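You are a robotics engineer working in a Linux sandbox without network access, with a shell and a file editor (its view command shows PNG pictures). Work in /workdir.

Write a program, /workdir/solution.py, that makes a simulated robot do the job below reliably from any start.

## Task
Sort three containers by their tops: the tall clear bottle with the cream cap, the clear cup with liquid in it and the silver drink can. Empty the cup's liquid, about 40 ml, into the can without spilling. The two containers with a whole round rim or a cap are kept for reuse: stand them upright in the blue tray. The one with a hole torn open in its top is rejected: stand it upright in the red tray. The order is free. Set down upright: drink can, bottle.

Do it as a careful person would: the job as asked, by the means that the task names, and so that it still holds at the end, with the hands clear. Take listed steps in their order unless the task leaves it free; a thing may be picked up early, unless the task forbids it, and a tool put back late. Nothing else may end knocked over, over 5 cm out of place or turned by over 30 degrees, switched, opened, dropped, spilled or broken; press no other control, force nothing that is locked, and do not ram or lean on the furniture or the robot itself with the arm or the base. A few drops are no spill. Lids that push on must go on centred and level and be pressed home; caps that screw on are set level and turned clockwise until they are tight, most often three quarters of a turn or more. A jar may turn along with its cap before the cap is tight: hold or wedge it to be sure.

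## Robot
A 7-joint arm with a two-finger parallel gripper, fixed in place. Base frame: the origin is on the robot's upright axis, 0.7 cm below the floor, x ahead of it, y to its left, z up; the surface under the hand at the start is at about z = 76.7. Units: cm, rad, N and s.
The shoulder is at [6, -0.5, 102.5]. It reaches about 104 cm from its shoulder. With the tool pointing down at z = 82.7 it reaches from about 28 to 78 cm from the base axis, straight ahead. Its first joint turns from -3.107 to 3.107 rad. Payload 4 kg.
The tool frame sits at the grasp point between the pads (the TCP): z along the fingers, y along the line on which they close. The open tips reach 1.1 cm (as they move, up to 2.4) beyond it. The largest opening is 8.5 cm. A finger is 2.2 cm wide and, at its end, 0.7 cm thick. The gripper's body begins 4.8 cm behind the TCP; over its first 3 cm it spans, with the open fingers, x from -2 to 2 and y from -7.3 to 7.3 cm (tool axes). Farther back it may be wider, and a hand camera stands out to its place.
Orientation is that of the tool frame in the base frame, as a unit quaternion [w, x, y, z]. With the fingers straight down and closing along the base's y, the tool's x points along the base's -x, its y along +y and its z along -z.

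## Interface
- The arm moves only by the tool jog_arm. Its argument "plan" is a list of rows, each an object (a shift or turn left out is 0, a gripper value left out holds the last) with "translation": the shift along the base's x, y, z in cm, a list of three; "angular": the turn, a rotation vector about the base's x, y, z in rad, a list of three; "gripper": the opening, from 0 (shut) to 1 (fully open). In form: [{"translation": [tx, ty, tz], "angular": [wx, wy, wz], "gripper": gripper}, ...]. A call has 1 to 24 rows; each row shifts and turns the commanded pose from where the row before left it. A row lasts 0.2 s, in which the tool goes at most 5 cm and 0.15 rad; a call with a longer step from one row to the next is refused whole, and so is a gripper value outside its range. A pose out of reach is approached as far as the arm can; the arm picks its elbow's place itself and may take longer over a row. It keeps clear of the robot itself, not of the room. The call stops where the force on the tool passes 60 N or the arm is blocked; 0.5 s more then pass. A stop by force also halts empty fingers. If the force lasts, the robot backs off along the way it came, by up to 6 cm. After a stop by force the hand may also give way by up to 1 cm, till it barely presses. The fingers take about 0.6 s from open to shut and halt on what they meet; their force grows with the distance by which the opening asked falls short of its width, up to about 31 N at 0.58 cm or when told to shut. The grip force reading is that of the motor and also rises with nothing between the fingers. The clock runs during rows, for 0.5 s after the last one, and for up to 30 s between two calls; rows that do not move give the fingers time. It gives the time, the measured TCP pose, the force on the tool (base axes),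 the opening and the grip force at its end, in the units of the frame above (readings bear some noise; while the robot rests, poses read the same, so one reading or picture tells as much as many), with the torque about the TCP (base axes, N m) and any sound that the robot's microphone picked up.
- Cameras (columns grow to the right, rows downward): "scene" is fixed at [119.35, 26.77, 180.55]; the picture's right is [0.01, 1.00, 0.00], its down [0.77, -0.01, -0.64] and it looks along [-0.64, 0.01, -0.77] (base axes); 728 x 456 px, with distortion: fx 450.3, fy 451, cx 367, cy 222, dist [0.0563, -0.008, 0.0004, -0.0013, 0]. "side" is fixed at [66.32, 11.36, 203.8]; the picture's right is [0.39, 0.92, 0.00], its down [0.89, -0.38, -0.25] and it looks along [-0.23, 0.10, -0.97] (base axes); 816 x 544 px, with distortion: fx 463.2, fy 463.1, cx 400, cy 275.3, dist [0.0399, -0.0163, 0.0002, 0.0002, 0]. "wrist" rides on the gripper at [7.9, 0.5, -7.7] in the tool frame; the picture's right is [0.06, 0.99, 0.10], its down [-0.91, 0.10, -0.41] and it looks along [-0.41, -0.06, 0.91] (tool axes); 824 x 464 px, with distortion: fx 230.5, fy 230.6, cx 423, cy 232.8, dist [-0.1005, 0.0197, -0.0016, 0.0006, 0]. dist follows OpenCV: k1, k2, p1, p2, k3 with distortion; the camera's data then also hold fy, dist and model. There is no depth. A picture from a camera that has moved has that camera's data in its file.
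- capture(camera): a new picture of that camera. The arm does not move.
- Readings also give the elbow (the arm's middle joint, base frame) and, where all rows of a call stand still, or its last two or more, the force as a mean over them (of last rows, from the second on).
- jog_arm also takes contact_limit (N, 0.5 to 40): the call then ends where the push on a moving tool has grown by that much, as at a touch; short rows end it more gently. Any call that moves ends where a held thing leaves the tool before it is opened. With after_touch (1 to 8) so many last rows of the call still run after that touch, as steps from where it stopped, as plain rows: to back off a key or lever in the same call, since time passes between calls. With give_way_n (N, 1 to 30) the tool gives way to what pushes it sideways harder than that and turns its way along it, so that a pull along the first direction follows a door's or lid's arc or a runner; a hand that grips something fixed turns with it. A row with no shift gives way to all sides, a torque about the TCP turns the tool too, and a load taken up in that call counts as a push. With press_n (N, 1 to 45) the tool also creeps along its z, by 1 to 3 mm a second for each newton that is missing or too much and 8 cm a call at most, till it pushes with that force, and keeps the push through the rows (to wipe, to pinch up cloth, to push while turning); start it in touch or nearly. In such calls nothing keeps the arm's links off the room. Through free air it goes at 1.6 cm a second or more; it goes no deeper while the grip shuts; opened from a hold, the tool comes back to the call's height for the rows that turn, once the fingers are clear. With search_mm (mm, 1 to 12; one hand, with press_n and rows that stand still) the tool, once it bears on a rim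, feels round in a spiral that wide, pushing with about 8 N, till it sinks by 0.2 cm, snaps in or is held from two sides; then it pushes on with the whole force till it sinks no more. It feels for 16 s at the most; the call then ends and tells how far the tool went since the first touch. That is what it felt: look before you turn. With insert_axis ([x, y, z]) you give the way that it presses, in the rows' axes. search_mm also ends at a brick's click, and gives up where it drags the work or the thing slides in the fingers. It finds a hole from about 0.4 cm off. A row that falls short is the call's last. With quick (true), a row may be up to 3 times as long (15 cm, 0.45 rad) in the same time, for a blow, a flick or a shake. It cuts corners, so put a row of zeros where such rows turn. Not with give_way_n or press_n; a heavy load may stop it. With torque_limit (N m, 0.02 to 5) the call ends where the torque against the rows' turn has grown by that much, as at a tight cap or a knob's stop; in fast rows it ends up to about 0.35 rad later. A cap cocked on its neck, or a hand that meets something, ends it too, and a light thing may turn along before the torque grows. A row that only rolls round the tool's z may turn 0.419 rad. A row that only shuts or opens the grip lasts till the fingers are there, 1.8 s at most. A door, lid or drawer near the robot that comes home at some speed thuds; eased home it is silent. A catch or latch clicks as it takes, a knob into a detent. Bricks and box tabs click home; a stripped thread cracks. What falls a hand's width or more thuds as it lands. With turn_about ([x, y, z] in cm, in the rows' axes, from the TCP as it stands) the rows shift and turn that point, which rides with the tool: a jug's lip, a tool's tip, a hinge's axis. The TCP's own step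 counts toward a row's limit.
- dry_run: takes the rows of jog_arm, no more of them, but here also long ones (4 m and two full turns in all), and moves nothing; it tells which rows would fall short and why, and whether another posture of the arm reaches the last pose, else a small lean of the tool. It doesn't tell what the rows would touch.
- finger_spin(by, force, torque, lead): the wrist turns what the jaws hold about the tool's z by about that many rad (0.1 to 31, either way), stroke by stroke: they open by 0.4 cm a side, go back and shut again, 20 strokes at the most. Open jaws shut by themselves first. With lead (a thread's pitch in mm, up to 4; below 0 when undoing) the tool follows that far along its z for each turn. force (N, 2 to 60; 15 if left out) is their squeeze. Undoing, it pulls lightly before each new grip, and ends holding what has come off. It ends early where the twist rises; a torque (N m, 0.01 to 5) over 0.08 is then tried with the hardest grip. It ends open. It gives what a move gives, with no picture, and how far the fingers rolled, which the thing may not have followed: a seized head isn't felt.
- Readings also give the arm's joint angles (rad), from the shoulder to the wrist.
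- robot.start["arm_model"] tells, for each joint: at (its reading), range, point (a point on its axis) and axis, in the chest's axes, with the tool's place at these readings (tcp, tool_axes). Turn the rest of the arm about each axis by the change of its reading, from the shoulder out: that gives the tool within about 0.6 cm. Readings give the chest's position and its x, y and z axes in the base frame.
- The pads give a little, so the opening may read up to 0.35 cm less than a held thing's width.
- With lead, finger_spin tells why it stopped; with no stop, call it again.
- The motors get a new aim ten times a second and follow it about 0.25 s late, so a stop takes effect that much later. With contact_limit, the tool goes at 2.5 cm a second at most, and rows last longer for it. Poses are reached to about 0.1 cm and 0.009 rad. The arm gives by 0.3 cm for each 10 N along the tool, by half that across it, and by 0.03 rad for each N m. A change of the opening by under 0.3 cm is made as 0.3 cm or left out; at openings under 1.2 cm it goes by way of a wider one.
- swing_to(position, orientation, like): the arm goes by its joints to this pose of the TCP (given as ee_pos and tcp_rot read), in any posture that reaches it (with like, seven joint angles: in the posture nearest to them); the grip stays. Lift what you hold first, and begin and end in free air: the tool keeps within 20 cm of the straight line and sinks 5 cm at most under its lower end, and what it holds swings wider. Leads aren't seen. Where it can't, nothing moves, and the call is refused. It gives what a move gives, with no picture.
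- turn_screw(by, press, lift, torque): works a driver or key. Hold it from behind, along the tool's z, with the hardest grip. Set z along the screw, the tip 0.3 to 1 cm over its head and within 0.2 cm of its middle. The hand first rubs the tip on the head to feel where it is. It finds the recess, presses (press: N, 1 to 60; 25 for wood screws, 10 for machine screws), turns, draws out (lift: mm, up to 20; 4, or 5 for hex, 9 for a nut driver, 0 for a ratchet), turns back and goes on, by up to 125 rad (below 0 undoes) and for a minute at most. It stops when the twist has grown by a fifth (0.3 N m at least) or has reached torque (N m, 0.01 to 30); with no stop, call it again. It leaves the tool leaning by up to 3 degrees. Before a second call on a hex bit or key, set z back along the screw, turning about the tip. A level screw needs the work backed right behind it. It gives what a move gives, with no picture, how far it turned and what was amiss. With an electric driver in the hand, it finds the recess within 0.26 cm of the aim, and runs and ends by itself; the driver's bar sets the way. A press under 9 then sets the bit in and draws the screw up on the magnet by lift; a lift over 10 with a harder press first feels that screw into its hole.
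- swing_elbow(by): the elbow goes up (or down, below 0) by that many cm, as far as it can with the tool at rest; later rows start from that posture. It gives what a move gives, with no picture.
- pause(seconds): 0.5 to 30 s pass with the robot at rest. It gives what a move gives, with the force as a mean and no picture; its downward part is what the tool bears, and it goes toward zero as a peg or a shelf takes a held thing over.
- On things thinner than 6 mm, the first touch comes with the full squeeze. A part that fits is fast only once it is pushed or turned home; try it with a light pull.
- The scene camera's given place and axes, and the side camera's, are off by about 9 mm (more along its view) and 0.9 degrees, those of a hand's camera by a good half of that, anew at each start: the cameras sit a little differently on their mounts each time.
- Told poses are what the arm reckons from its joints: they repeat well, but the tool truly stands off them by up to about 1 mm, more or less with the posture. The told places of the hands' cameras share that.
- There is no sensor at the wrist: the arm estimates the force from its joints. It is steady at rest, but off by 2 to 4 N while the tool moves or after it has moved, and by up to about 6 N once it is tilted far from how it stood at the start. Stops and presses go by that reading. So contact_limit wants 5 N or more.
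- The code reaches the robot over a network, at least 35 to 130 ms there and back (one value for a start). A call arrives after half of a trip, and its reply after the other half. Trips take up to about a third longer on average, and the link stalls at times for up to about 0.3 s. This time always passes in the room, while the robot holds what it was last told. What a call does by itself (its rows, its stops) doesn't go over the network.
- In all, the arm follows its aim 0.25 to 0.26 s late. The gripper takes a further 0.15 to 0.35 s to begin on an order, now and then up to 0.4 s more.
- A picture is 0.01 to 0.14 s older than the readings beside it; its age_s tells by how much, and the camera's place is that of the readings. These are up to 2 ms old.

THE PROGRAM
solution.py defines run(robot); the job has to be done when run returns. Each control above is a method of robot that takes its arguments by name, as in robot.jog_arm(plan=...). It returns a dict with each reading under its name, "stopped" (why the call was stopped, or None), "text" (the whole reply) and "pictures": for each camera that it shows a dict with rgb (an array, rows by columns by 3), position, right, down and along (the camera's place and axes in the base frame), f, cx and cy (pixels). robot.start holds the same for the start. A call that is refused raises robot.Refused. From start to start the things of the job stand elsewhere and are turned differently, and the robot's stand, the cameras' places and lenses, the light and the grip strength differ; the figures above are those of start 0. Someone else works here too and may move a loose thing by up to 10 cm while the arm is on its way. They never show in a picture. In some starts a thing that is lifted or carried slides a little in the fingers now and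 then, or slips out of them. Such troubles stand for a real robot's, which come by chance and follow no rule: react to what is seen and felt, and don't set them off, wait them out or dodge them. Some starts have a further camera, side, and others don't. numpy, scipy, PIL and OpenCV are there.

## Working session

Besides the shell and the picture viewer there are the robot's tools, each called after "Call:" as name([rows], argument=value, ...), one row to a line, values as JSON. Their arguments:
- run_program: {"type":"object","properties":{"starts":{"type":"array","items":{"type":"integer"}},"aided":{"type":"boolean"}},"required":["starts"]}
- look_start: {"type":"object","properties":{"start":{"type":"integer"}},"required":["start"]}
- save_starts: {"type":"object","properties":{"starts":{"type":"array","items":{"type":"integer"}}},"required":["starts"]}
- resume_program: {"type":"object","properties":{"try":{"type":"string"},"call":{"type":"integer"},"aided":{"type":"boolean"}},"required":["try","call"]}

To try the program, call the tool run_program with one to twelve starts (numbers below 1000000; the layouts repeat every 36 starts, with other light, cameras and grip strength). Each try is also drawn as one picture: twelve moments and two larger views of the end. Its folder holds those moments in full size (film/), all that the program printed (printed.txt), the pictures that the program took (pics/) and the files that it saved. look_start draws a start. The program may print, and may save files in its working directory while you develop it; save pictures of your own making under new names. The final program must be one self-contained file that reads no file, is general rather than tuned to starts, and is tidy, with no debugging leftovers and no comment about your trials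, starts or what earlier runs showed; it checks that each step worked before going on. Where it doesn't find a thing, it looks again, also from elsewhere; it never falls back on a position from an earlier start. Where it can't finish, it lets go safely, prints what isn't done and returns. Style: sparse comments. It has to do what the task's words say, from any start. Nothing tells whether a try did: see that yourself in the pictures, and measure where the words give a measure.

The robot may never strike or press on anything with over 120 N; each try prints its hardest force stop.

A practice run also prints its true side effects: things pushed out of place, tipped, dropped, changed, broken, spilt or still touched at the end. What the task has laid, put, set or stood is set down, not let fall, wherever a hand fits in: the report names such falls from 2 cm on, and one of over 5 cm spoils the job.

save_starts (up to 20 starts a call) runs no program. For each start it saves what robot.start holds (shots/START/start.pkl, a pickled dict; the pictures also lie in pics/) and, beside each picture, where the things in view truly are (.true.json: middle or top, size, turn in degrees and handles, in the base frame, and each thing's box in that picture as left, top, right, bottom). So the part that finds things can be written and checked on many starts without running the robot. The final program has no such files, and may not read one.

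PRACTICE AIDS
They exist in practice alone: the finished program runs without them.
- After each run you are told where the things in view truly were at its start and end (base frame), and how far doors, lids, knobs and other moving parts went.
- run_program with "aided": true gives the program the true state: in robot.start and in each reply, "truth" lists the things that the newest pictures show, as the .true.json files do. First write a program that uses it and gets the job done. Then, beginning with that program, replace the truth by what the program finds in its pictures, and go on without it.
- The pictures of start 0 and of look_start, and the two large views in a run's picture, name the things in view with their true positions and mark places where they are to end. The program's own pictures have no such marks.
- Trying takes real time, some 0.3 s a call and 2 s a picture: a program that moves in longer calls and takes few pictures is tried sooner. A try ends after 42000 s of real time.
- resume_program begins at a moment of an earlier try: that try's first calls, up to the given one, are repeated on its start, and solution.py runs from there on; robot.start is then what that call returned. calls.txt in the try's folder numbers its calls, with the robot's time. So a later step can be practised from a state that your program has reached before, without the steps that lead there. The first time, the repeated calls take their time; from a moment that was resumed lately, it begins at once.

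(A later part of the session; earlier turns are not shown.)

```bash
cd /workdir && ls . src runs | head -100 && cat src/p0_head.py src/p1_kin.py
```

```text
.:
base.py
crop.py
g0.py
g1.py
k0.py
lst.py
mont.py
params.json
pics
plantest.py
pourx.py
runs
shots
solution.py
src
start0
v
vis0.py

runs:
003_start0
004_start0
005_start0
006_start0
007_start0
007_start108
007_start36
007_start72
008_start0
008_start108
008_start36
008_start72
009_start1
009_start13
009_start18
009_start2
009_start3
009_start30
009_start36
009_start39
009_start4
009_start5
009_start7
009_start8

src:
aided_job.py
dev.py
p0_head.py
p1_kin.py
"""Empty the cup into the can, then stand cup and bottle in the blue tray and the can in the red one.

Lengths are in cm; headings, pitches and tilts are in degrees.
"""
from dataclasses import dataclass, field

import cv2
import numpy as np
from scipy.optimize import least_squares
from scipy.sparse import coo_matrix
from scipy.sparse.csgraph import connected_components
from scipy.spatial.transform import Rotation

UP = np.array([0.0, 0.0, 1.0])


class Trouble(Exception):
    """A step did not work out."""


@dataclass(eq=False)
class Thing:
    """An upright round container, placed by the middle of its top."""
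    name: str
    radius: float
    girth: float
    height: float
    grip_depth: float
    grip_width: float
    pitches: tuple
    raised: float = 0.0
    top: np.ndarray = None
    hole: np.ndarray = None


@dataclass(eq=False)
class Tray:
    """A tray, placed by the middle of its rim and the heading of its long side."""
    name: str
    channel: int
    half: np.ndarray = field(default_factory=lambda: np.array([10.3, 7.1]))
    height: float = 4.0
    top: np.ndarray = None
    heading: float = 0.0

    def outside(self, points):
        """Level distance beyond the rim; negative inside."""
        d = np.abs(((points - self.top) @ rot_z(np.radians(self.heading)))[..., :2]) - self.half
        return norm(np.maximum(d, 0)) + np.minimum(d.max(-1), 0)


def norm(v):
    return np.linalg.norm(v, axis=-1)


def unit(v):
    return v / np.maximum(norm(v), 1e-9)[..., None]


def wrap(degrees):
    return (degrees + 180) % 360 - 180


def level(heading):
    a = np.radians(heading)
    return np.stack([np.cos(a), np.sin(a), np.zeros_like(a)], -1)


def axis_turn(angle, i, j):
    m = np.zeros(np.shape(angle) + (3, 3))
    m[..., 3 - i - j, 3 - i - j] = 1
    m[..., i, i] = m[..., j, j] = np.cos(angle)
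    m[..., j, i] = np.sin(angle)
    m[..., i, j] = -np.sin(angle)
    return m


def rot_z(angle):
    return axis_turn(angle, 0, 1)


def rot_y(angle):
    return axis_turn(angle, 2, 0)


# ---------------------------------------------------------------- the arm

SHOULDER = np.array([6.0, 0.0, 102.5])
UPPER_ARM, FOREARM, HAND = 42.08, 31.44, 30.95
JOINT_ENDS = np.array([3.054, 2.199, 3.054, 2.531, 3.054, 2.042, 3.054])
ELBOW_TWISTS = np.linspace(-1.05, 1.05, 15)
MAST = np.array([-7.0, 17.5])
CAMERA = np.array([7.9, 0.0, -7.8])
CAMERA_DIP = 25
OPEN = 8.5
HALF_ROLL = np.diag([-1.0, -1.0, 1.0])


def bearing(p):
    return np.degrees(np.arctan2(p[1] - SHOULDER[1], p[0] - SHOULDER[0]))


def tool(heading, pitch):
    """Tool axes for fingers that point `pitch` below the level and close level, the camera on top."""
    return rot_z(np.radians(heading)) @ rot_y(np.radians(90.0 + pitch)) @ HALF_ROLL


def heading_of(R):
    return np.degrees(np.arctan2(R[..., 0, 1], -R[..., 1, 1]))


def forward(q):
    upper = rot_z(q[..., 0]) @ rot_y(q[..., 1])
    fore = upper @ rot_z(-q[..., 2]) @ rot_y(q[..., 3])
    hand = fore @ rot_z(-q[..., 4]) @ rot_y(q[..., 5]) @ rot_z(-q[..., 6]) @ HALF_ROLL
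    return SHOULDER + UPPER_ARM * upper[..., 2] + FOREARM * fore[..., 2] + HAND * hand[..., 2], hand


def postures(poses):
    """Joint angles and their strain for each pose, over the elbow twists and both bends of the wrist."""
    p, R = (np.array(x)[:, None] for x in zip(*poses))
    wrist = p - HAND * R[..., 2] - SHOULDER
    span, out = norm(wrist), np.maximum(norm(wrist[..., :2]), 1e-6)
    q4 = np.arccos(np.clip((span ** 2 - UPPER_ARM ** 2 - FOREARM ** 2) / (2 * UPPER_ARM * FOREARM), -1, 1))
    q3 = np.tile(ELBOW_TWISTS, 2)
    bend = np.repeat([1, -1], len(ELBOW_TWISTS))
    skew = np.arcsin(np.clip(FOREARM * np.sin(q4) * np.sin(q3) / out, -1, 1))
    q1 = np.arctan2(wrist[..., 1], wrist[..., 0]) + skew
    q2 = (np.arctan2(out * np.cos(skew), wrist[..., 2])
          - np.arctan2(FOREARM * np.sin(q4) * np.cos(q3), UPPER_ARM + FOREARM * np.cos(q4)))
    upper = rot_z(q1) @ rot_y(q2)
    m = np.swapaxes(upper @ rot_z(-q3) @ rot_y(q4), -1, -2) @ R @ HALF_ROLL
    q5 = -np.arctan2(bend * m[..., 1, 2], bend * m[..., 0, 2])
    q6 = bend * np.arccos(np.clip(m[..., 2, 2], -1, 1))
    q7 = -np.arctan2(bend * m[..., 2, 1], -bend * m[..., 2, 0])
    q = np.stack(np.broadcast_arrays(q1, q2, q3, q4, q5, q6, q7), -1)

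    margin = JOINT_ENDS - np.abs(q)
    margin[..., 3] = np.minimum(2 * margin[..., 3], q4 - 0.2)
    elbow = SHOULDER + UPPER_ARM * upper[..., 2]
    strain = (3 * (np.maximum(0, 1 - margin / 0.6) ** 2).sum(-1) + 0.5 * q3 ** 2
              + np.maximum(0, 1 - np.abs(q6) / 0.35) + np.maximum(0, 2 - out / 10))
    barred = ((margin.min(-1) < 0.1) | (np.abs(skew) > 1.1) | (out < 10) | (elbow[..., 2] < SHOULDER[2] + 3)
              | (norm(elbow[..., :2] - MAST) < 12) | (norm(wrist[..., :2] + SHOULDER[:2] - MAST) < 14))
    return q, np.where(barred, np.inf, strain)


@dataclass(eq=False)
class Station:
    """Poses that the arm can run through in one posture."""
    poses: list
    joints: np.ndarray
    cost: float
    heading: float
    pitch: float


def stations(poses, cost, heading, pitch):
    if not np.isfinite(cost):
        return []
    q, strain = postures(poses)
    jump = np.abs(np.diff(q, axis=0)).max((0, 2), initial=0)
    total = np.where(jump < 1.0, cost + strain.max(0) + jump, np.inf)
    best = total.reshape(-1, 5).argmin(1) + np.arange(0, len(total), 5)
    return [Station(poses, q[:, k], total[k], heading, pitch) for k in best if np.isfinite(total[k])]


def swing_cost(q0, q1, laden):
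    cost = 0.15 * np.abs(q1 - q0).sum(-1)
    if not laden:
        return cost
    upright = forward(q0)[1][..., 2, :]
    cosine = np.min([(forward(q0 + s * (q1 - q0))[1][..., 2, :] * upright).sum(-1) for s in (0.25, 0.5, 0.75)], 0)
    lean = np.degrees(np.arccos(np.clip(cosine, -1, 1)))
    return np.where(lean < 30, cost + lean / 15, np.inf)


def rank(q, stages, laden):
    """The first stage's stations from which a held thing can go on through the later stages, best first."""
    if not all(stages):
        return []
    ahead = np.array([s.cost for s in stages[-1]])
    for here, there in zip(stages[-2::-1], stages[:0:-1]):
        entries, pitches = np.array([s.joints[0] for s in there]), np.array([s.pitch for s in there])
        ahead = np.array([s.cost + np.min(swing_cost(s.joints[0], entries[pitches == s.pitch], True)
                                          + ahead[pitches == s.pitch], initial=np.inf) for s in here])
    ahead = ahead + swing_cost(q, np.array([s.joints[0] for s in stages[0]]), laden)
    return [stages[0][k] for k in np.argsort(ahead) if np.isfinite(ahead[k])]


def hand_balls(opening):
    """Balls (x, y, z, radius) in the tool frame that cover fingers, gripper, camera and wrist."""
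    h = opening / 2
    finger = [(h + 0.35, z, 0.45) for z in (2.1 - 0.27 * h, 0.3, -0.7, -1.8)]
    finger += [(h + 1.0, -3.2, 1.0), (0.6 * h + 3.2, -5.0, 1.4), (0.4 * h + 4.1, -7.0, 1.5), (3.8, -9.0, 2.2)]
    balls = [(x, side * y, z, r) for y, z, r in finger for x in (-0.7, 0.7) for side in (-1, 1)]
    balls += [(x, y, -5.9, 1.1) for x in (-1, 1) for y in (-3, -1, 1, 3)]
    balls += [(0, 0, -12, 4.2), (0, 0, -17, 4.8), (0, 0, -22, 5), (0, 0, -27, 5.2), (0, 0, -32, 6),
              (7.9, 0, -8.7, 2.2), (5.5, 2.5, -18, 2.5), (5.5, -2.5, -18, 2.5)]
    return np.array(balls)


class Arm:
    """The robot's controls; keeps the commanded pose, on which the rows build."""

    def __init__(self, robot):
        self.robot = robot
        self.reading = robot.start
        self.p, self.R = self.measured()

    @property
    def joints(self):
        return np.array(self.reading["joint angles"])

    @property
    def width(self):
        return self.reading["grip_width"]

    def measured(self):
        w, x, y, z = self.reading["tcp_rot"]
        return np.array(self.reading["ee_pos"], float), Rotation.from_quat([x, y, z, w]).as_matrix()

    def arrived(self, p, R):
        at, axes = self.measured()
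        there = (not self.reading["stopped"] and norm(at - p) < 0.5
                 and Rotation.from_matrix(R @ axes.T).magnitude() < 0.04)
        self.p, self.R = (p, R) if there else (at, axes)
        return there

    def rows(self, poses):
        before = [(self.p, self.R)] + poses[:-1]
        return [{"translation": (p - p0).tolist(), "angular": Rotation.from_matrix(R @ R0.T).as_rotvec().tolist()}
                for (p0, R0), (p, R) in zip(before, poses)]

    def reaches(self, poses):
        return "fall short" not in self.robot.dry_run(plan=self.rows(poses))["text"]

    def follow(self, poses, **options):
        for k in range(0, len(poses), 24):
            part = poses[k:k + 24]
            self.reading = self.robot.jog_arm(plan=self.rows(part), **options)
            if not self.arrived(*part[-1]):
                return False
        return True

    def move(self, p, R=None, step=2.5, **options):
        """A straight move that eases in and out."""
        turn = Rotation.from_matrix((self.R if R is None else R) @ self.R.T).as_rotvec()
        count = int(max(norm(p - self.p) / step, norm(turn) / 0.09)) + 2
        shares = (1 - np.cos(np.linspace(0, np.pi, count + 1)[1:])) / 2
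        return self.follow([(self.p + s * (p - self.p), Rotation.from_rotvec(s * turn).as_matrix() @ self.R)
                            for s in shares], **options)

    def swing(self, p, R, q, pitch=None, splits=3):
        """Go by the joints, in legs short enough to hold the height and, with `pitch`, a held thing upright."""
        shares = np.array([[0.25], [0.5], [0.75]])
        way, axes = forward(self.joints + shares * (q - self.joints))
        off = way - (self.p + shares * (p - self.p))
        leans = pitch is not None and (axes[:, 2] @ R[2]).min() < np.cos(np.radians(7))
        if splits and (leans or off[:, 2].min() < -1.5 or norm(off).max() > 12):
            via = way[1] - off[1, 2] * UP, axes[1] if pitch is None else tool(heading_of(axes[1]), pitch)
            (choices,), (strain,) = postures([via])
            gap = np.where(np.isfinite(strain), norm(choices - (self.joints + q) / 2), np.inf)
            if gap.min() < 1.2:
                return (self.swing(*via, choices[gap.argmin()], pitch, splits - 1)
                        and self.swing(p, R, q, pitch, splits - 1))
        x, y, z, w = Rotation.from_matrix(R).as_quat().tolist()
        try:
            self.reading = self.robot.swing_to(position=p.tolist(), orientation=[w, x, y, z], like=q.tolist())
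        except self.robot.Refused:
            return False
        return self.arrived(p, R)

    def grip(self, opening):
        self.reading = self.robot.jog_arm(plan=[{"gripper": float(np.clip(opening / OPEN, 0, 1))}, {}, {}])

    def rest(self, seconds=0.5):
        self.reading = self.robot.pause(seconds=seconds)
```

```bash
cd /workdir && cat src/aided_job.py src/dev.py
```

```text
import pickle, json
NAMES={'cup':'alcohol dipping cup','can':'empty drink can','bottle':'alcohol bottle','blue tray':'blue sorting tray','red tray':'red sorting tray'}
SURVEY = ([(b, 42, 126, turn, pitch) for b, turn, pitch in
           ((-90, 40, 70), (-50, -50, 75), (-10, 50, 60), (30, -50, 60), (65, 30, 75))]
          + [(b, 68, 126, turn, 42) for b, turn in ((50, -25), (22, 20), (-6, -15), (-34, 20), (-62, -20), (-90, 20))])
class Job:
    def __init__(self, robot):
        self.robot, self.arm = robot, Arm(robot)
        self.cup = Thing("cup", 3.45, 3.5, 6.0, 2.4, 6.8, (48, 40, 56))
        self.can = Thing("can", 2.6, 2.9, 14.5, 3.2, 5.7, (58, 35, 45, 72, 88))
        self.bottle = Thing("bottle", 1.6, 3.4, 18.1, 1.2, 3.2, (45, 15, 25, 35, 55, 70), 1.2)
        self.blue, self.red = Tray("blue tray", 2), Tray("red tray", 0)
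        self.things, self.trays = (self.cup, self.can, self.bottle), (self.blue, self.red)
        self.bench = 76.0
        self.held = self.pitch = None

    def update(self, truth):
        T={t['name']:t for t in truth}
        for o in self.things+self.trays:
            t=T.get(NAMES[o.name])
            if t and o is not self.held:
                if t['tilt']>10: o.top=None; continue
                o.top=np.r_[t['centre'][:2],t['foot_top_z'][0]+o.height]
                if o in self.trays: o.heading=t['yaw']+90; self.bench=t['foot_top_z'][0]
                if o is self.can: o.hole=1.27*level(t['yaw']-90)

    def look(self, tag):
        self.arm.rest()
        self.robot.tag=tag
        self.update(self.robot.capture(camera='wrist')['truth'])

    def crowding(self, poses, opening, but=()):
        balls = hand_balls(opening)
        points = np.array([p + balls[:, :3] @ R.T for p, R in poses])
        gaps = [points[..., 2] - self.bench + 1, norm(points[..., :2] - SHOULDER[:2]) - 6 + np.maximum(0, points[..., 2] - 112)]
        for item in self.things + self.trays:
            if item.top is not None and item is not self.held and item not in but:
                aside = (np.abs(item.outside(points) + 0.1) - 0.3 if item in self.trays
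                         else norm(points[..., :2] - item.top[:2]) - item.girth)
                gaps.append(np.hypot(np.maximum(aside, 0), np.maximum(points[..., 2] - item.top[2], 0)))
        gap = (np.min(gaps, 0) - balls[:, 3]).min()
        return np.inf if gap < 0.25 else 2 * max(0, 1 / gap - 0.5)

    def carry_height(self, thing):
        return self.bench + 16.5 + thing.height - thing.grip_depth

    def drops(self, thing, top, pitches, cost=0.0):
        found = []
        low = top - thing.grip_depth * UP
        line = [np.r_[low[:2], z] for z in np.linspace(self.carry_height(thing), low[2], 7)]
        for pitch in pitches:
            for turn in range(-130, 131, 10):
                heading = bearing(top) + turn
                poses = [(p, tool(heading, pitch)) for p in line]
                extra = self.crowding(poses, OPEN, [thing]) + (turn / 110) ** 4 + abs(pitch - thing.pitches[0]) / 30
                found += stations(poses, cost + extra, heading, pitch)
        return found

    def places(self, thing, tray, pitches):
        found = []
        for shift in ((0,) if tray is self.red else (-4.4, 4.4)):
            top = tray.top + shift * level(tray.heading) + (thing.height - tray.height + 0.3) * UP
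            if all(o is thing or o.top is None or norm((o.top - top)[:2]) > o.girth + thing.girth + 0.6 for o in self.things):
                found += self.drops(thing, top, pitches)
        return found

    def pour_pose(self, heading, pitch, lip, tilt):
        can, ahead = self.can, level(heading)
        aim = 0.8 * can.hole - 0.35 * ahead
        inset = aim @ ahead + np.sqrt(can.girth ** 2 - norm(np.cross(aim, ahead)) ** 2)
        rise = 0.6 + min(inset * np.tan(np.radians(max(0, 84 - tilt))), (self.cup.height+1) * np.cos(np.radians(min(tilt,84))))
        R = tool(heading, pitch + tilt)
        return can.top + aim + rise * UP - R @ lip, R

    def lip(self, pitch):
        return tool(0, pitch).T @ [self.cup.radius, 0, self.cup.grip_depth]

    def pours(self, pitches):
        found = []
        for pitch in pitches:
            for turn in range(-150, 151, 10):
                heading = bearing(self.can.top) + turn
                poses = [self.pour_pose(heading, pitch, self.lip(pitch), t) for t in np.linspace(0, 102, 7)]
                poses.insert(0, (np.r_[(self.can.top - 11.5 * level(heading))[:2], self.carry_height(self.cup)], poses[0][1]))
                extra = self.crowding(poses, self.cup.grip_width, [self.cup]) + 0.5 * (1 + unit(self.can.hole) @ level(heading))
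                found += stations(poses, extra, heading, pitch)
        return found

    def enter(self, stages):
        for s in rank(self.arm.joints, stages, self.held is not None)[:6]:
            if self.arm.swing(*s.poses[0], s.joints[0], self.pitch) and (len(s.poses)==1 or self.arm.reaches(s.poses[1:])):
                self.robot.log('station',round(s.heading-bearing(s.poses[-1][0])),s.pitch,round(s.cost,2),s.joints[0].round(2))
                return s
            self.robot.log('STATION FAILED',s.heading,s.pitch,s.joints.round(2))
        raise Trouble("no way")

    def inspect(self, item):
        if item.top is None: raise Trouble('fallen '+item.name)
        found = []
        pitch = self.pitch or (40 if norm((item.top - SHOULDER)[:2]) > 62 else 70)
        for turn in range(-120, 121, 20):
            heading = bearing(item.top) + turn
            size = 12 if item in self.trays else 4
            back = (size+10) if self.held else (8 if pitch==40 else 2)
            poses=[]
            for side in (-1,1):
                R=tool(heading-side*12,pitch)
                p=item.top-back*level(heading)+side*5*level(heading+90)+(18+size)*UP-R@CAMERA
                p[2]=self.carry_height(self.held) if self.held else max(p[2],self.bench+22)
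                poses.append((p,R))
            found+=stations(poses,self.crowding(poses,OPEN),heading,pitch)
        s=self.enter([found]);self.look('insA '+item.name);self.arm.move(*s.poses[1]);self.look('insB '+item.name)

    def pick(self, thing, later):
        for _ in range(3):
            self.inspect(thing)
            top=thing.top
            s=self.enter([self.drops(thing,thing.top,thing.pitches)]+later())
            self.look('hover '+thing.name)
            if norm(thing.top-top)>1: self.robot.log('MOVED at hover'); continue
            self.arm.move(top+3*UP);self.look('pre '+thing.name)
            if norm(thing.top-top)>1: self.robot.log('MOVED at pre'); self.arm.move(s.poses[0][0]); continue
            self.arm.move(thing.top-thing.grip_depth*UP,step=.6,contact_limit=10);self.look('at '+thing.name)
            if norm(thing.top-top)>1: self.robot.log('MOVED at grasp'); self.arm.move(s.poses[0][0]); continue
            self.arm.grip(thing.grip_width+.5);self.arm.grip(thing.grip_width-.3);self.arm.grip(thing.grip_width-.9)
            self.held,self.pitch=thing,s.pitch
            self.carry(self.arm.move(self.arm.p+2*UP,step=.5));self.look('lifted '+thing.name)
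            self.carry(self.arm.move(s.poses[0][0],step=1.5));self.look('high '+thing.name)
            return
    def carry(self,ok):
        if not ok: raise Trouble('stopped: %s'%self.arm.reading['stopped'])
    def pour(self):
        for _ in range(3):
            top=self.can.top
            s=self.enter([self.pours([self.pitch]),self.places(self.cup,self.blue,[self.pitch])]);self.look('prepour')
            if norm(self.can.top-top)<1:break
        P=lambda a,b,n:[self.pour_pose(s.heading,s.pitch,self.lip(s.pitch),t) for t in np.linspace(a,b,n+1)[1:]]
        self.carry(self.arm.move(*P(0,0,1)[0],step=1.2));self.carry(self.arm.follow(P(0,38,14)));self.look('tilted')
        self.carry(self.arm.follow(P(38,46,4)));self.carry(self.arm.follow(P(46,90,24)));self.carry(self.arm.follow(P(90,102,5)));self.arm.rest(2);self.look('poured')
        self.carry(self.arm.follow(P(102,0,20)));self.carry(self.arm.move(*s.poses[0]));self.look('postpour')
    def place(self,thing,tray):
        self.inspect(tray)
        for _ in range(3):
            top=tray.top
            s=self.enter([self.places(thing,tray,[self.pitch])]);self.look('over '+tray.name)
            if norm(tray.top-top)<1:break
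        low=s.poses[-1][0]
        self.carry(self.arm.move(low+6*UP,step=1.5));self.look('low '+tray.name)
        self.carry(self.arm.move(low+1.2*UP,step=.6,contact_limit=10))
        self.arm.follow([(low+z*UP,self.arm.R) for z in np.linspace(1.2,-1,20)[1:]],contact_limit=6)
        self.robot.log('touch',self.arm.p-low,self.arm.reading['stopped'])
        self.arm.grip(thing.grip_width+.5);self.arm.grip(OPEN);self.held=self.pitch=None
        self.arm.move(s.poses[0][0],step=1.5);self.look('placed '+thing.name)
    def run(self):
        self.update(self.robot.start['truth'])
        for b,r,z,turn,pitch in SURVEY:
            R=tool(b+turn,pitch);p=np.r_[(SHOULDER+r*level(b))[:2],z]-R@CAMERA
            self.enter([stations([(p,R)],0,b+turn,pitch)]);self.look('survey')
        self.inspect(self.can)
        for thing,tray in((self.cup,self.blue),(self.can,self.red),(self.bottle,self.blue)):
            try:
                self.pick(thing,lambda:([self.pours(thing.pitches)] if thing is self.cup else [])+[self.places(thing,tray,thing.pitches)])
                if thing is self.cup:self.pour()
                self.place(thing,tray)
            except Trouble as e:
                print(thing.name,e);self.robot.log('TROUBLE',e);self.look('trouble');self.arm.rest(2);self.arm.grip(OPEN);self.held=self.pitch=None
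                self.arm.move(np.r_[self.arm.p[:2],108]);self.look('trouble')
        for t in self.things:
            if t.top is not None:self.inspect(t)
def run(robot):
    Job(robot).run()


import pickle as _pk, time as _tm
_N={'alcohol dipping cup':'cup','empty drink can':'can','alcohol bottle':'bottle','blue sorting tray':'blue','red sorting tray':'red'}
class _Spy:
    def __init__(s,robot):
        s._r=robot;s.start=robot.start;s.Refused=robot.Refused;s.tag='';s.n=0;s.last=robot.start;s.f=open('log.txt','w');s.seen={};s.shots=[]
        s.shots.append(dict(n=0,tag='start',pic=robot.start['pictures'].get('wrist'),truth=robot.start.get('truth'),state=s.state()))
    def state(s): return {k:s.last[k] for k in('t','ee_pos','tcp_rot','grip_width','joint angles')}
    def log(s,*a): print('   #',*a,file=s.f,flush=True)
    def __getattr__(s,name):
        fn=getattr(s._r,name)
        def call(**kw):
            s.n+=1
            try:r=fn(**kw)
            except s.Refused as e: s.log('REFUSED',name,e);raise
            if 'ee_pos' in r:
                s.last=r
                extra=[l for l in r['text'].split('\n') if not l.startswith(('t:','ee_pos','tcp_rot','force','mean force','torque','grip_','joint','elbow','chest'))]
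                if name!='pause' or extra or r['stopped']: print(s.n,name,r['t'],r['ee_pos'],'F',r['force'],'g',r['grip_width'],r['grip_force'],'q',np.round(r['joint angles'],2).tolist(),('STOP '+r['stopped']) if r['stopped'] else '',('NOTE %s'%extra) if extra else '',file=s.f,flush=True)
            elif name=='dry_run':
                if 'short' in r['text']: s.log('DRY',r['text'])
            elif name=='capture':
                s.shots.append(dict(n=s.n,tag=s.tag,pic=list(r['pictures'].values())[0],truth=r.get('truth'),state=s.state()))
                ch=[]
                for t in r.get('truth') or []:
                    if t['name'] in _N:
                        v=(t['centre'],t['tilt'])
                        if s.seen.get(t['name'])!=v: ch.append(f"{_N[t['name']]} {t['centre']} tilt {t['tilt']} rel {np.round(np.array(t['centre'])-s.last['ee_pos'],1).tolist()}")
                        s.seen[t['name']]=v
                print(s.n,'capture',s.tag,*ch,file=s.f,flush=True)
            return r
        return call
_run=run
def run(robot):
    global SPY
    SPY=_Spy(robot);t=_tm.process_time()
    try:_run(SPY)
    finally:
        SPY.log('cpu',_tm.process_time()-t)
        _pk.dump(SPY.shots,open('shots.pkl','wb'))
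```

```bash
cd /workdir && cat vis0.py g0.py mont.py plantest.py
```

```text
import numpy as np, cv2, pickle, glob, sys, time
from scipy.spatial.transform import Rotation as Rot
from scipy.optimize import least_squares
from scipy.sparse import coo_matrix
from scipy.sparse.csgraph import connected_components
np.set_printoptions(precision=3,suppress=True,linewidth=160)
class View:
    def __init__(s,pic,mount=None):
        s.rgb=np.ascontiguousarray(pic['rgb'],np.uint8)
        s.K=np.array([[pic['f'],0,pic['cx']],[0,pic.get('fy',pic['f']),pic['cy']],[0,0,1]])
        s.dist=np.array(pic.get('dist',np.zeros(5)),float)
        s.p0=np.array(pic['position'],float)
        s.R0=Rot.from_matrix(np.column_stack([pic['right'],pic['down'],pic['along']])).as_matrix()
        s.mount=np.zeros(6) if mount is None else mount
    @property
    def p(s): return s.p0+s.R0@s.mount[:3]
    @property
    def R(s): return s.R0@Rot.from_rotvec(s.mount[3:]).as_matrix()
    def local(s,uv):
        n=cv2.undistortPointsIter(np.array(uv,float).reshape(-1,1,2),s.K,s.dist,None,None,(3,40,1e-8))[:,0]
        d=np.c_[n,np.ones(len(n))]
        return d/np.linalg.norm(d,axis=1,keepdims=True)
    def rays(s,uv): return s.local(uv)@s.R.T
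    def on_plane(s,uv,z):
        d=s.rays(uv); return s.p+d*((z-s.p[2])/d[:,2:])
    def project(s,P):
        c=(np.asarray(P,float)-s.p)@s.R
        z=np.maximum(c[...,2],1e-3); x,y=c[...,0]/z,c[...,1]/z
        r=x*x+y*y;k1,k2,p1,p2,k3=s.dist
        g=1+r*(k1+r*(k2+r*k3))
        u=x*g+2*p1*x*y+p2*(r+2*x*x);v=y*g+p1*(r+2*y*y)+2*p2*x*y
        return np.stack([s.K[0,0]*u+s.K[0,2],s.K[1,1]*v+s.K[1,2]],-1)
def calibrate(views,verbose=True):
    sift=cv2.SIFT_create(2500,contrastThreshold=0.02,enable_precise_upscale=True)
    F=[]
    for v in views:
        k,d=sift.detectAndCompute(cv2.cvtColor(v.rgb,cv2.COLOR_RGB2GRAY),None)
        d=np.sqrt(d/d.sum(1,keepdims=True))
        F.append((v.local([x.pt for x in k]),d))
    off=np.cumsum([0]+[len(f[0]) for f in F]);E=[]
    for i in range(len(views)):
        for j in range(i):
            a,b=F[i][0]@views[i].R.T,F[j][0]@views[j].R.T
            t=views[j].p-views[i].p
            if np.linalg.norm(t)<1: continue
            S=F[i][1]@F[j][1].T
            o=np.argsort(-S,1)[:,:2];n=np.arange(len(S));m=o[:,0]
            ok=((1-S[n,m])<0.6*(1-S[n,o[:,1]]))&(S.argmax(0)[m]==n)
            nrm=np.cross(a,b[m]);
            nn=np.cross(t,a);nn/=np.linalg.norm(nn,axis=1,keepdims=True)
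            ok&=np.abs((nn*b[m]).sum(1))<0.06
            E+=list(zip(n[ok]+off[i],m[ok]+off[j]))
    E=np.array(E);N=off[-1]
    _,lab=connected_components(coo_matrix((np.ones(len(E)),E.T),(N,N)),directed=False)
    vi=np.repeat(np.arange(len(views)),np.diff(off));L=np.vstack([f[0] for f in F])
    R0=np.array([v.R0 for v in views]);p0=np.array([v.p0 for v in views])
    keep=np.bincount(lab)[lab]>1
    x=np.zeros(6)
    def err(x,keep):
        _,tr=np.unique(lab[keep],return_inverse=True);w=vi[keep]
        d=np.einsum('nij,nj->ni',(R0@Rot.from_rotvec(x[3:]).as_matrix())[w],L[keep]);c=(p0+R0@x[:3])[w]
        M=np.eye(3)-d[:,:,None]*d[:,None];wt=np.ones(len(d))
        for _ in range(2):
            A=np.zeros((tr.max()+1,3,3));b=np.zeros((tr.max()+1,3));Mw=M*wt[:,None,None]
            np.add.at(A,tr,Mw);np.add.at(b,tr,np.einsum('nij,nj->ni',Mw,c))
            X=np.linalg.solve(A+1e-12*np.eye(3),b[...,None])[...,0]
            r=X[tr]-c;dep=np.maximum((r*d).sum(1),5);wt=(40/dep)**2
        return np.cross(r,d)/dep[:,None]*views[0].K[0,0],tr,X,dep
    for thr in (12,3,1.5,1.0):
        e,tr,X,dep=err(x,keep)
        bad=np.zeros(len(X),bool);bad[tr[(np.linalg.norm(e,axis=1)>thr)|(dep<12)]]=True
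        bad|=(X[:,2]<65)|(X[:,2]>100)
        keep[np.flatnonzero(keep)[bad[tr]]]=False
        s=least_squares(lambda x:np.r_[err(x,keep)[0].ravel(),0.3*x/[.4,.4,.4,.01,.01,.01]],x,loss='soft_l1',f_scale=0.3,x_scale=[1,1,1,.02,.02,.02])
        x=s.x
    e,tr,X,_=err(x,keep)
    if verbose: print(len(X),keep.sum(),'rms',np.sqrt((e**2).sum(1).mean()).round(3),x[:3],np.degrees(x[3:]),'sd',0.3*np.sqrt(np.diag(np.linalg.inv(s.jac.T@s.jac)))[:3],np.percentile(X[:,2],[10,25,50]))
    return x,X
def load(pat,mount=None):
    return [View(pickle.load(open(f,'rb'))['pictures']['wrist'],mount) for f in sorted(glob.glob(pat))]
if __name__=='__main__':
    V=load('runs/004_start0/*.pkl');S=load('shots/0/start.pkl')
    for idx in (range(20),range(0,20,2),range(1,20,2),[0,1,2],[0,1,2,3,4,5],[3,4,5,6,7],[0,1,2,16,17,18,19]):
        t=time.time();calibrate([V[i] for i in idx]);calibrate(S+[V[i] for i in idx]);print(list(idx),time.time()-t)
from vis0 import *
from mont import mont
V=load('runs/004_start0/*.pkl');S=load('shots/0/start.pkl')
m=np.r_[0.085,-0.526,-0.255,np.radians([-0.657,-0.171,-0.085])]
for v in V: v.mount=m
TH=np.linspace(0,2*np.pi,72,endpoint=False)
def ring(x): return np.c_[x[0]+x[3]*np.cos(TH),x[1]+x[3]*np.sin(TH),x[2]+0*TH]
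def fit(views,x,spans=(6,4,2,2)):
    x=np.array(x,float)
    for sp in spans:
        O=[]
        for v in views:
            uv=v.project(ring(x));t=np.roll(uv,-1,0)-np.roll(uv,1,0);n=t[:,::-1]*[1,-1];n/=np.linalg.norm(n,axis=1,keepdims=True)
            s=np.arange(-sp-1,sp+1.01,.25);P=(uv[:,None]+s[None,:,None]*n[:,None]).astype(np.float32)
            I=cv2.remap(v.rgb.astype(np.float32),P[...,0],P[...,1],cv2.INTER_CUBIC)
            g=np.linalg.norm(I[:,8:]-I[:,:-8],axis=2);k=g.argmax(1)
            O.append((uv+s[4:-4][k][:,None]*n,n))
        r=least_squares(lambda x:np.concatenate([((v.project(ring(x))-o)*n).sum(1) for v,(o,n) in zip(views,O)]),x,loss='cauchy',f_scale=.5);x=r.x
    print(x,np.median(abs(r.fun)));return x
can=fit(V[3:8],[30.3,12,91.3,2.65])
h=V[4].on_plane([[300+(731-450)/1.875,70+211/1.875]],91)[0]
h=fit(V[3:8],[*h,0.78]);print(h-can,np.degrees(np.arctan2(*(h-can)[1::-1])))
fit(V[9:16:2],[38.8,-4.4,82.7,3.4])
fit(V[9:14:2],[38.8,-4.4,78.5,2.9],(3,2,2))
fit(V[16:20],[86.7,24.3,95.8,1.65],(3,2,2))
for v in V[3:8]: print(fit([v],h,(2,))[:0],end='')
# side plane through bottle
ims=[]
for v,c,z0 in ((V[19],[86.7,24.3],77.9),(V[18],[86.7,24.3],77.9),(V[15],[38.8,-4.4],76.7),(V[15],[30.3,12],76.7)):
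    d=np.r_[c,0]-v.p;d[2]=0;d/=np.linalg.norm(d);e=np.array([d[1],-d[0],0])
    a,b=np.meshgrid(np.arange(-5,5,.025),np.arange(20,-2,-.025))
    uv=v.project(np.r_[c,z0]+a[...,None]*e+b[...,None]*[0,0,1]).astype(np.float32)
    im=cv2.remap(v.rgb,uv[...,0],uv[...,1],cv2.INTER_CUBIC)[...,::-1].copy()
    im[::40,::4]=(0,0,255);im[::4,::40]=(0,0,255)
    for k in range(0,20,2): cv2.putText(im,str(k),(0,800-40*k),0,.5,(0,255,0))
    ims.append(im)
cv2.imwrite('v/a.png',np.hstack(ims))
import cv2,numpy as np,sys
def mont(files,out,cols=3,w=660,labels=None):
    ims=[]
    for i,f in enumerate(files):
        im=cv2.imread(f) if isinstance(f,str) else f
        im=cv2.resize(im,(w,int(im.shape[0]*w/im.shape[1])),interpolation=cv2.INTER_AREA if im.shape[1]>w else cv2.INTER_CUBIC)
        cv2.putText(im,str(labels[i]) if labels else (f if isinstance(f,str) else str(i)),(3,14),0,0.5,(0,255,255),1)
        ims.append(im)
    h=max(i.shape[0] for i in ims)
    ims=[np.pad(i,((0,h-i.shape[0]),(0,0),(0,0))) for i in ims]
    while len(ims)%cols: ims.append(np.zeros_like(ims[0]))
    cv2.imwrite(out,np.vstack([np.hstack(ims[i:i+cols]) for i in range(0,len(ims),cols)]))
if __name__=='__main__':
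    mont(sys.argv[4:],sys.argv[1],int(sys.argv[2]),int(sys.argv[3]))
import json,pickle,time,sys,importlib.util
from solution import *
class Fake:
    def __init__(s,st): s.start=st
for i in range(36):
    st=pickle.load(open(f'shots/{i}/start.pkl','rb'));J=Job(Fake(st))
    for c in st['pictures']: J.update(json.load(open(f'shots/{i}/pics/000_{c}.true.json'))['things'])
    q=np.array([0,0,0,1.7,0,1,0.]);out=[];t=time.time()
    def d(s): return f"({wrap(s.heading-bearing(s.poses[-1][0])):.0f},{s.pitch},{s.cost:.1f},{'+' if s.joints[0][5]>0 else '-'})"
    for th,tr in((J.cup,J.blue),(J.can,J.red),(J.bottle,J.blue)):
        S=[J.drops(th,th.top,th.pitches)]+([J.pours(th.pitches)] if th is J.cup else [])+[J.places(th,tr,th.pitches)]
        out.append(th.name);laden=False
        while S:
            r=rank(q,S,laden)
            if not r: out.append('NONE %s'%[len(x) for x in S]);break
            s=r[0];out.append(d(s));q=s.joints[0];laden=True;S=[[x for x in y if x.pitch==s.pitch] for y in S[1:]]
        else: th.top=s.poses[-1][0]+th.grip_depth*UP
    print(i,*out,round(time.time()-t,1))
```

```bash
cd /workdir && for s in 3; do echo == $s; grep -n -A60 "hover bottle" runs/009_start$s/log.txt | cut -c1-260; done
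```

```text
== 3
144:176 capture hover bottle
145-177 jog_arm 271.9 [83.38, 15.22, 98.47] F [-3.2, 0.9, 0.5] g 8.53 0.0 q [0.14, 0.84, 0.29, 1.08, -1.02, 0.83, 1.27]  
146-179 capture pre bottle
147-180 jog_arm 275.7 [83.36, 15.25, 94.31] F [-2.0, 2.4, 0.5] g 8.53 0.1 q [0.14, 0.88, 0.26, 1.14, -1.09, 0.77, 1.37]  
148-182 capture at bottle
149-183 jog_arm 278.7 [83.37, 15.25, 94.35] F [-2.2, 2.4, 0.7] g 3.76 0.1 q [0.14, 0.88, 0.26, 1.14, -1.09, 0.77, 1.37]  
150-184 jog_arm 280.3 [83.37, 15.24, 94.36] F [-2.1, 2.4, 0.4] g 3.19 18.4 q [0.14, 0.88, 0.26, 1.14, -1.09, 0.77, 1.37]  
151-185 jog_arm 281.7 [83.37, 15.24, 94.36] F [-2.3, 2.2, 0.6] g 3.19 38.6 q [0.14, 0.88, 0.26, 1.14, -1.09, 0.77, 1.37]  
152-186 jog_arm 283.5 [83.38, 15.18, 96.31] F [-2.6, 2.4, -0.4] g 3.19 39.6 q [0.14, 0.86, 0.28, 1.12, -1.06, 0.8, 1.32]  
153-188 capture lifted bottle bottle [83.4, 15.1, 87.7] tilt 0 rel [0.0, -0.1, -8.6]
154-189 jog_arm 287.2 [83.36, 15.23, 109.58] F [-3.5, 0.9, -0.9] g 3.19 40.4 q [0.17, 0.78, 0.4, 0.84, -0.93, 1.07, 1.02]  
155-191 capture high bottle bottle [83.3, 15.2, 98.5] tilt 0 rel [-0.1, -0.0, -11.1]
156-192 swing_to 292.2 [42.12, 7.02, 109.64] F [-1.4, -0.8, -1.4] g 3.19 40.2 q [-0.61, 0.27, -0.29, 1.69, -0.65, 1.53, 2.07]  
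157-   # station 62 45 0.56 [-0.61  0.27 -0.3   1.69 -0.65  1.52  2.07]
158-195 capture insA blue tray bottle [42.2, 6.9, 98.6] tilt 0 rel [0.0, -0.1, -11.0]
159-196 jog_arm 295.8 [32.3, 8.72, 109.65] F [-1.6, 1.6, -2.5] g 3.19 40.6 q [-0.64, -0.18, -0.06, 2.15, -0.78, 1.43, 2.0]  
160-198 capture insB blue tray bottle [32.3, 8.7, 98.6] tilt 0 rel [-0.0, -0.0, -11.0]
161-199 swing_to 300.1 [36.67, 29.2, 109.6] F [-2.2, 0.4, -2.4] g 3.19 40.3 q [0.19, 0.1, -0.04, 1.89, -0.85, 1.16, 1.77]  
162-   # station 50 45 0.16 [ 0.22  0.1   0.    1.89 -0.86  1.17  1.77]
163-202 capture over blue tray bottle [36.7, 29.1, 98.6] tilt 0 rel [0.0, -0.1, -11.0]
164-203 jog_arm 303.6 [36.58, 29.18, 99.4] F [-1.2, -0.3, -2.6] g 3.19 40.7 q [0.17, 0.25, -0.07, 2.09, -1.0, 0.94, 2.08]  
165-205 capture low blue tray bottle [36.6, 29.0, 88.4] tilt 0 rel [0.0, -0.2, -11.1]
166-206 jog_arm 307.4 [36.57, 29.19, 96.1] F [-0.8, -0.5, 0.2] g 3.19 40.6 q [0.19, 0.32, -0.04, 2.14, -1.09, 0.88, 2.22] STOP stopped in row 8: the force on the tool changed by as much as was asked; the commanded pose now lies on the row's line, as far along 
167-   # TROUBLE stopped: stopped in row 8: the force on the tool changed by as much as was asked; the commanded pose now lies on the row's line, as far along as the tool got
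168-208 capture trouble bottle [36.6, 29.1, 85.0] tilt 0 rel [0.0, -0.1, -11.1]
169-210 jog_arm 313.2 [36.58, 29.18, 96.09] F [-0.4, 0.0, -0.9] g 8.53 0.0 q [0.19, 0.32, -0.04, 2.14, -1.09, 0.89, 2.22]  
170-211 jog_arm 315.2 [36.61, 29.17, 108.0] F [-1.4, -1.2, -2.1] g 8.53 0.0 q [0.2, 0.12, -0.03, 1.93, -0.87, 1.13, 1.81]  
171-213 capture trouble cup [46.2, 30.2, 79.6] tilt 0 rel [9.6, 1.0, -28.4] bottle [36.6, 29.0, 85.0] tilt 0 rel [0.0, -0.2, -23.0]
172-214 swing_to 318.7 [52.97, 24.27, 98.17] F [-0.7, -0.4, -1.2] g 8.53 0.0 q [0.26, 0.57, -0.02, 1.34, -0.36, 1.26, 1.74]  
173-   # station 64 70 0.55 [ 0.28  0.57  0.    1.34 -0.37  1.27  1.74]
174-217 capture insA cup
175-218 jog_arm 321.8 [41.06, 22.93, 98.23] F [0.0, 0.7, 0.1] g 8.53 0.1 q [0.36, 0.22, 0.02, 1.89, -0.4, 0.92, 1.37]  
176-220 capture insB cup
177-221 swing_to 325.4 [35.56, 46.08, 103.08] F [-0.8, 0.5, -0.6] g 8.53 0.1 q [0.7, 0.5, -0.19, 1.31, -0.25, 1.22, 1.27]  
178-   # station 40 70 0.61 [ 0.73  0.5  -0.15  1.32 -0.27  1.22  1.3 ]
179-224 capture insA can
180-225 jog_arm 328.5 [24.07, 42.64, 103.09] F [-0.3, -0.1, -0.1] g 8.53 0.1 q [0.9, 0.2, -0.16, 1.76, -0.2, 0.91, 0.7]  
181-227 capture insB can
182-228 swing_to 333.5 [44.0, 23.91, 106.71] F [-0.1, -0.1, -0.7] g 8.53 0.0 q [0.3, 0.34, -0.03, 1.43, -0.34, 1.42, 1.74]  
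183-   # station 65 70 0.46 [ 0.33  0.34  0.    1.43 -0.35  1.42  1.75]
184-231 capture insA bottle
185-232 jog_arm 336.6 [32.32, 21.15, 106.68] F [0.2, 0.4, -1.2] g 8.53 0.0 q [0.34, -0.04, -0.03, 1.89, -0.36, 1.18, 1.35]  
186-234 capture insB bottle
187-   # cpu 3.0240578620000003
```

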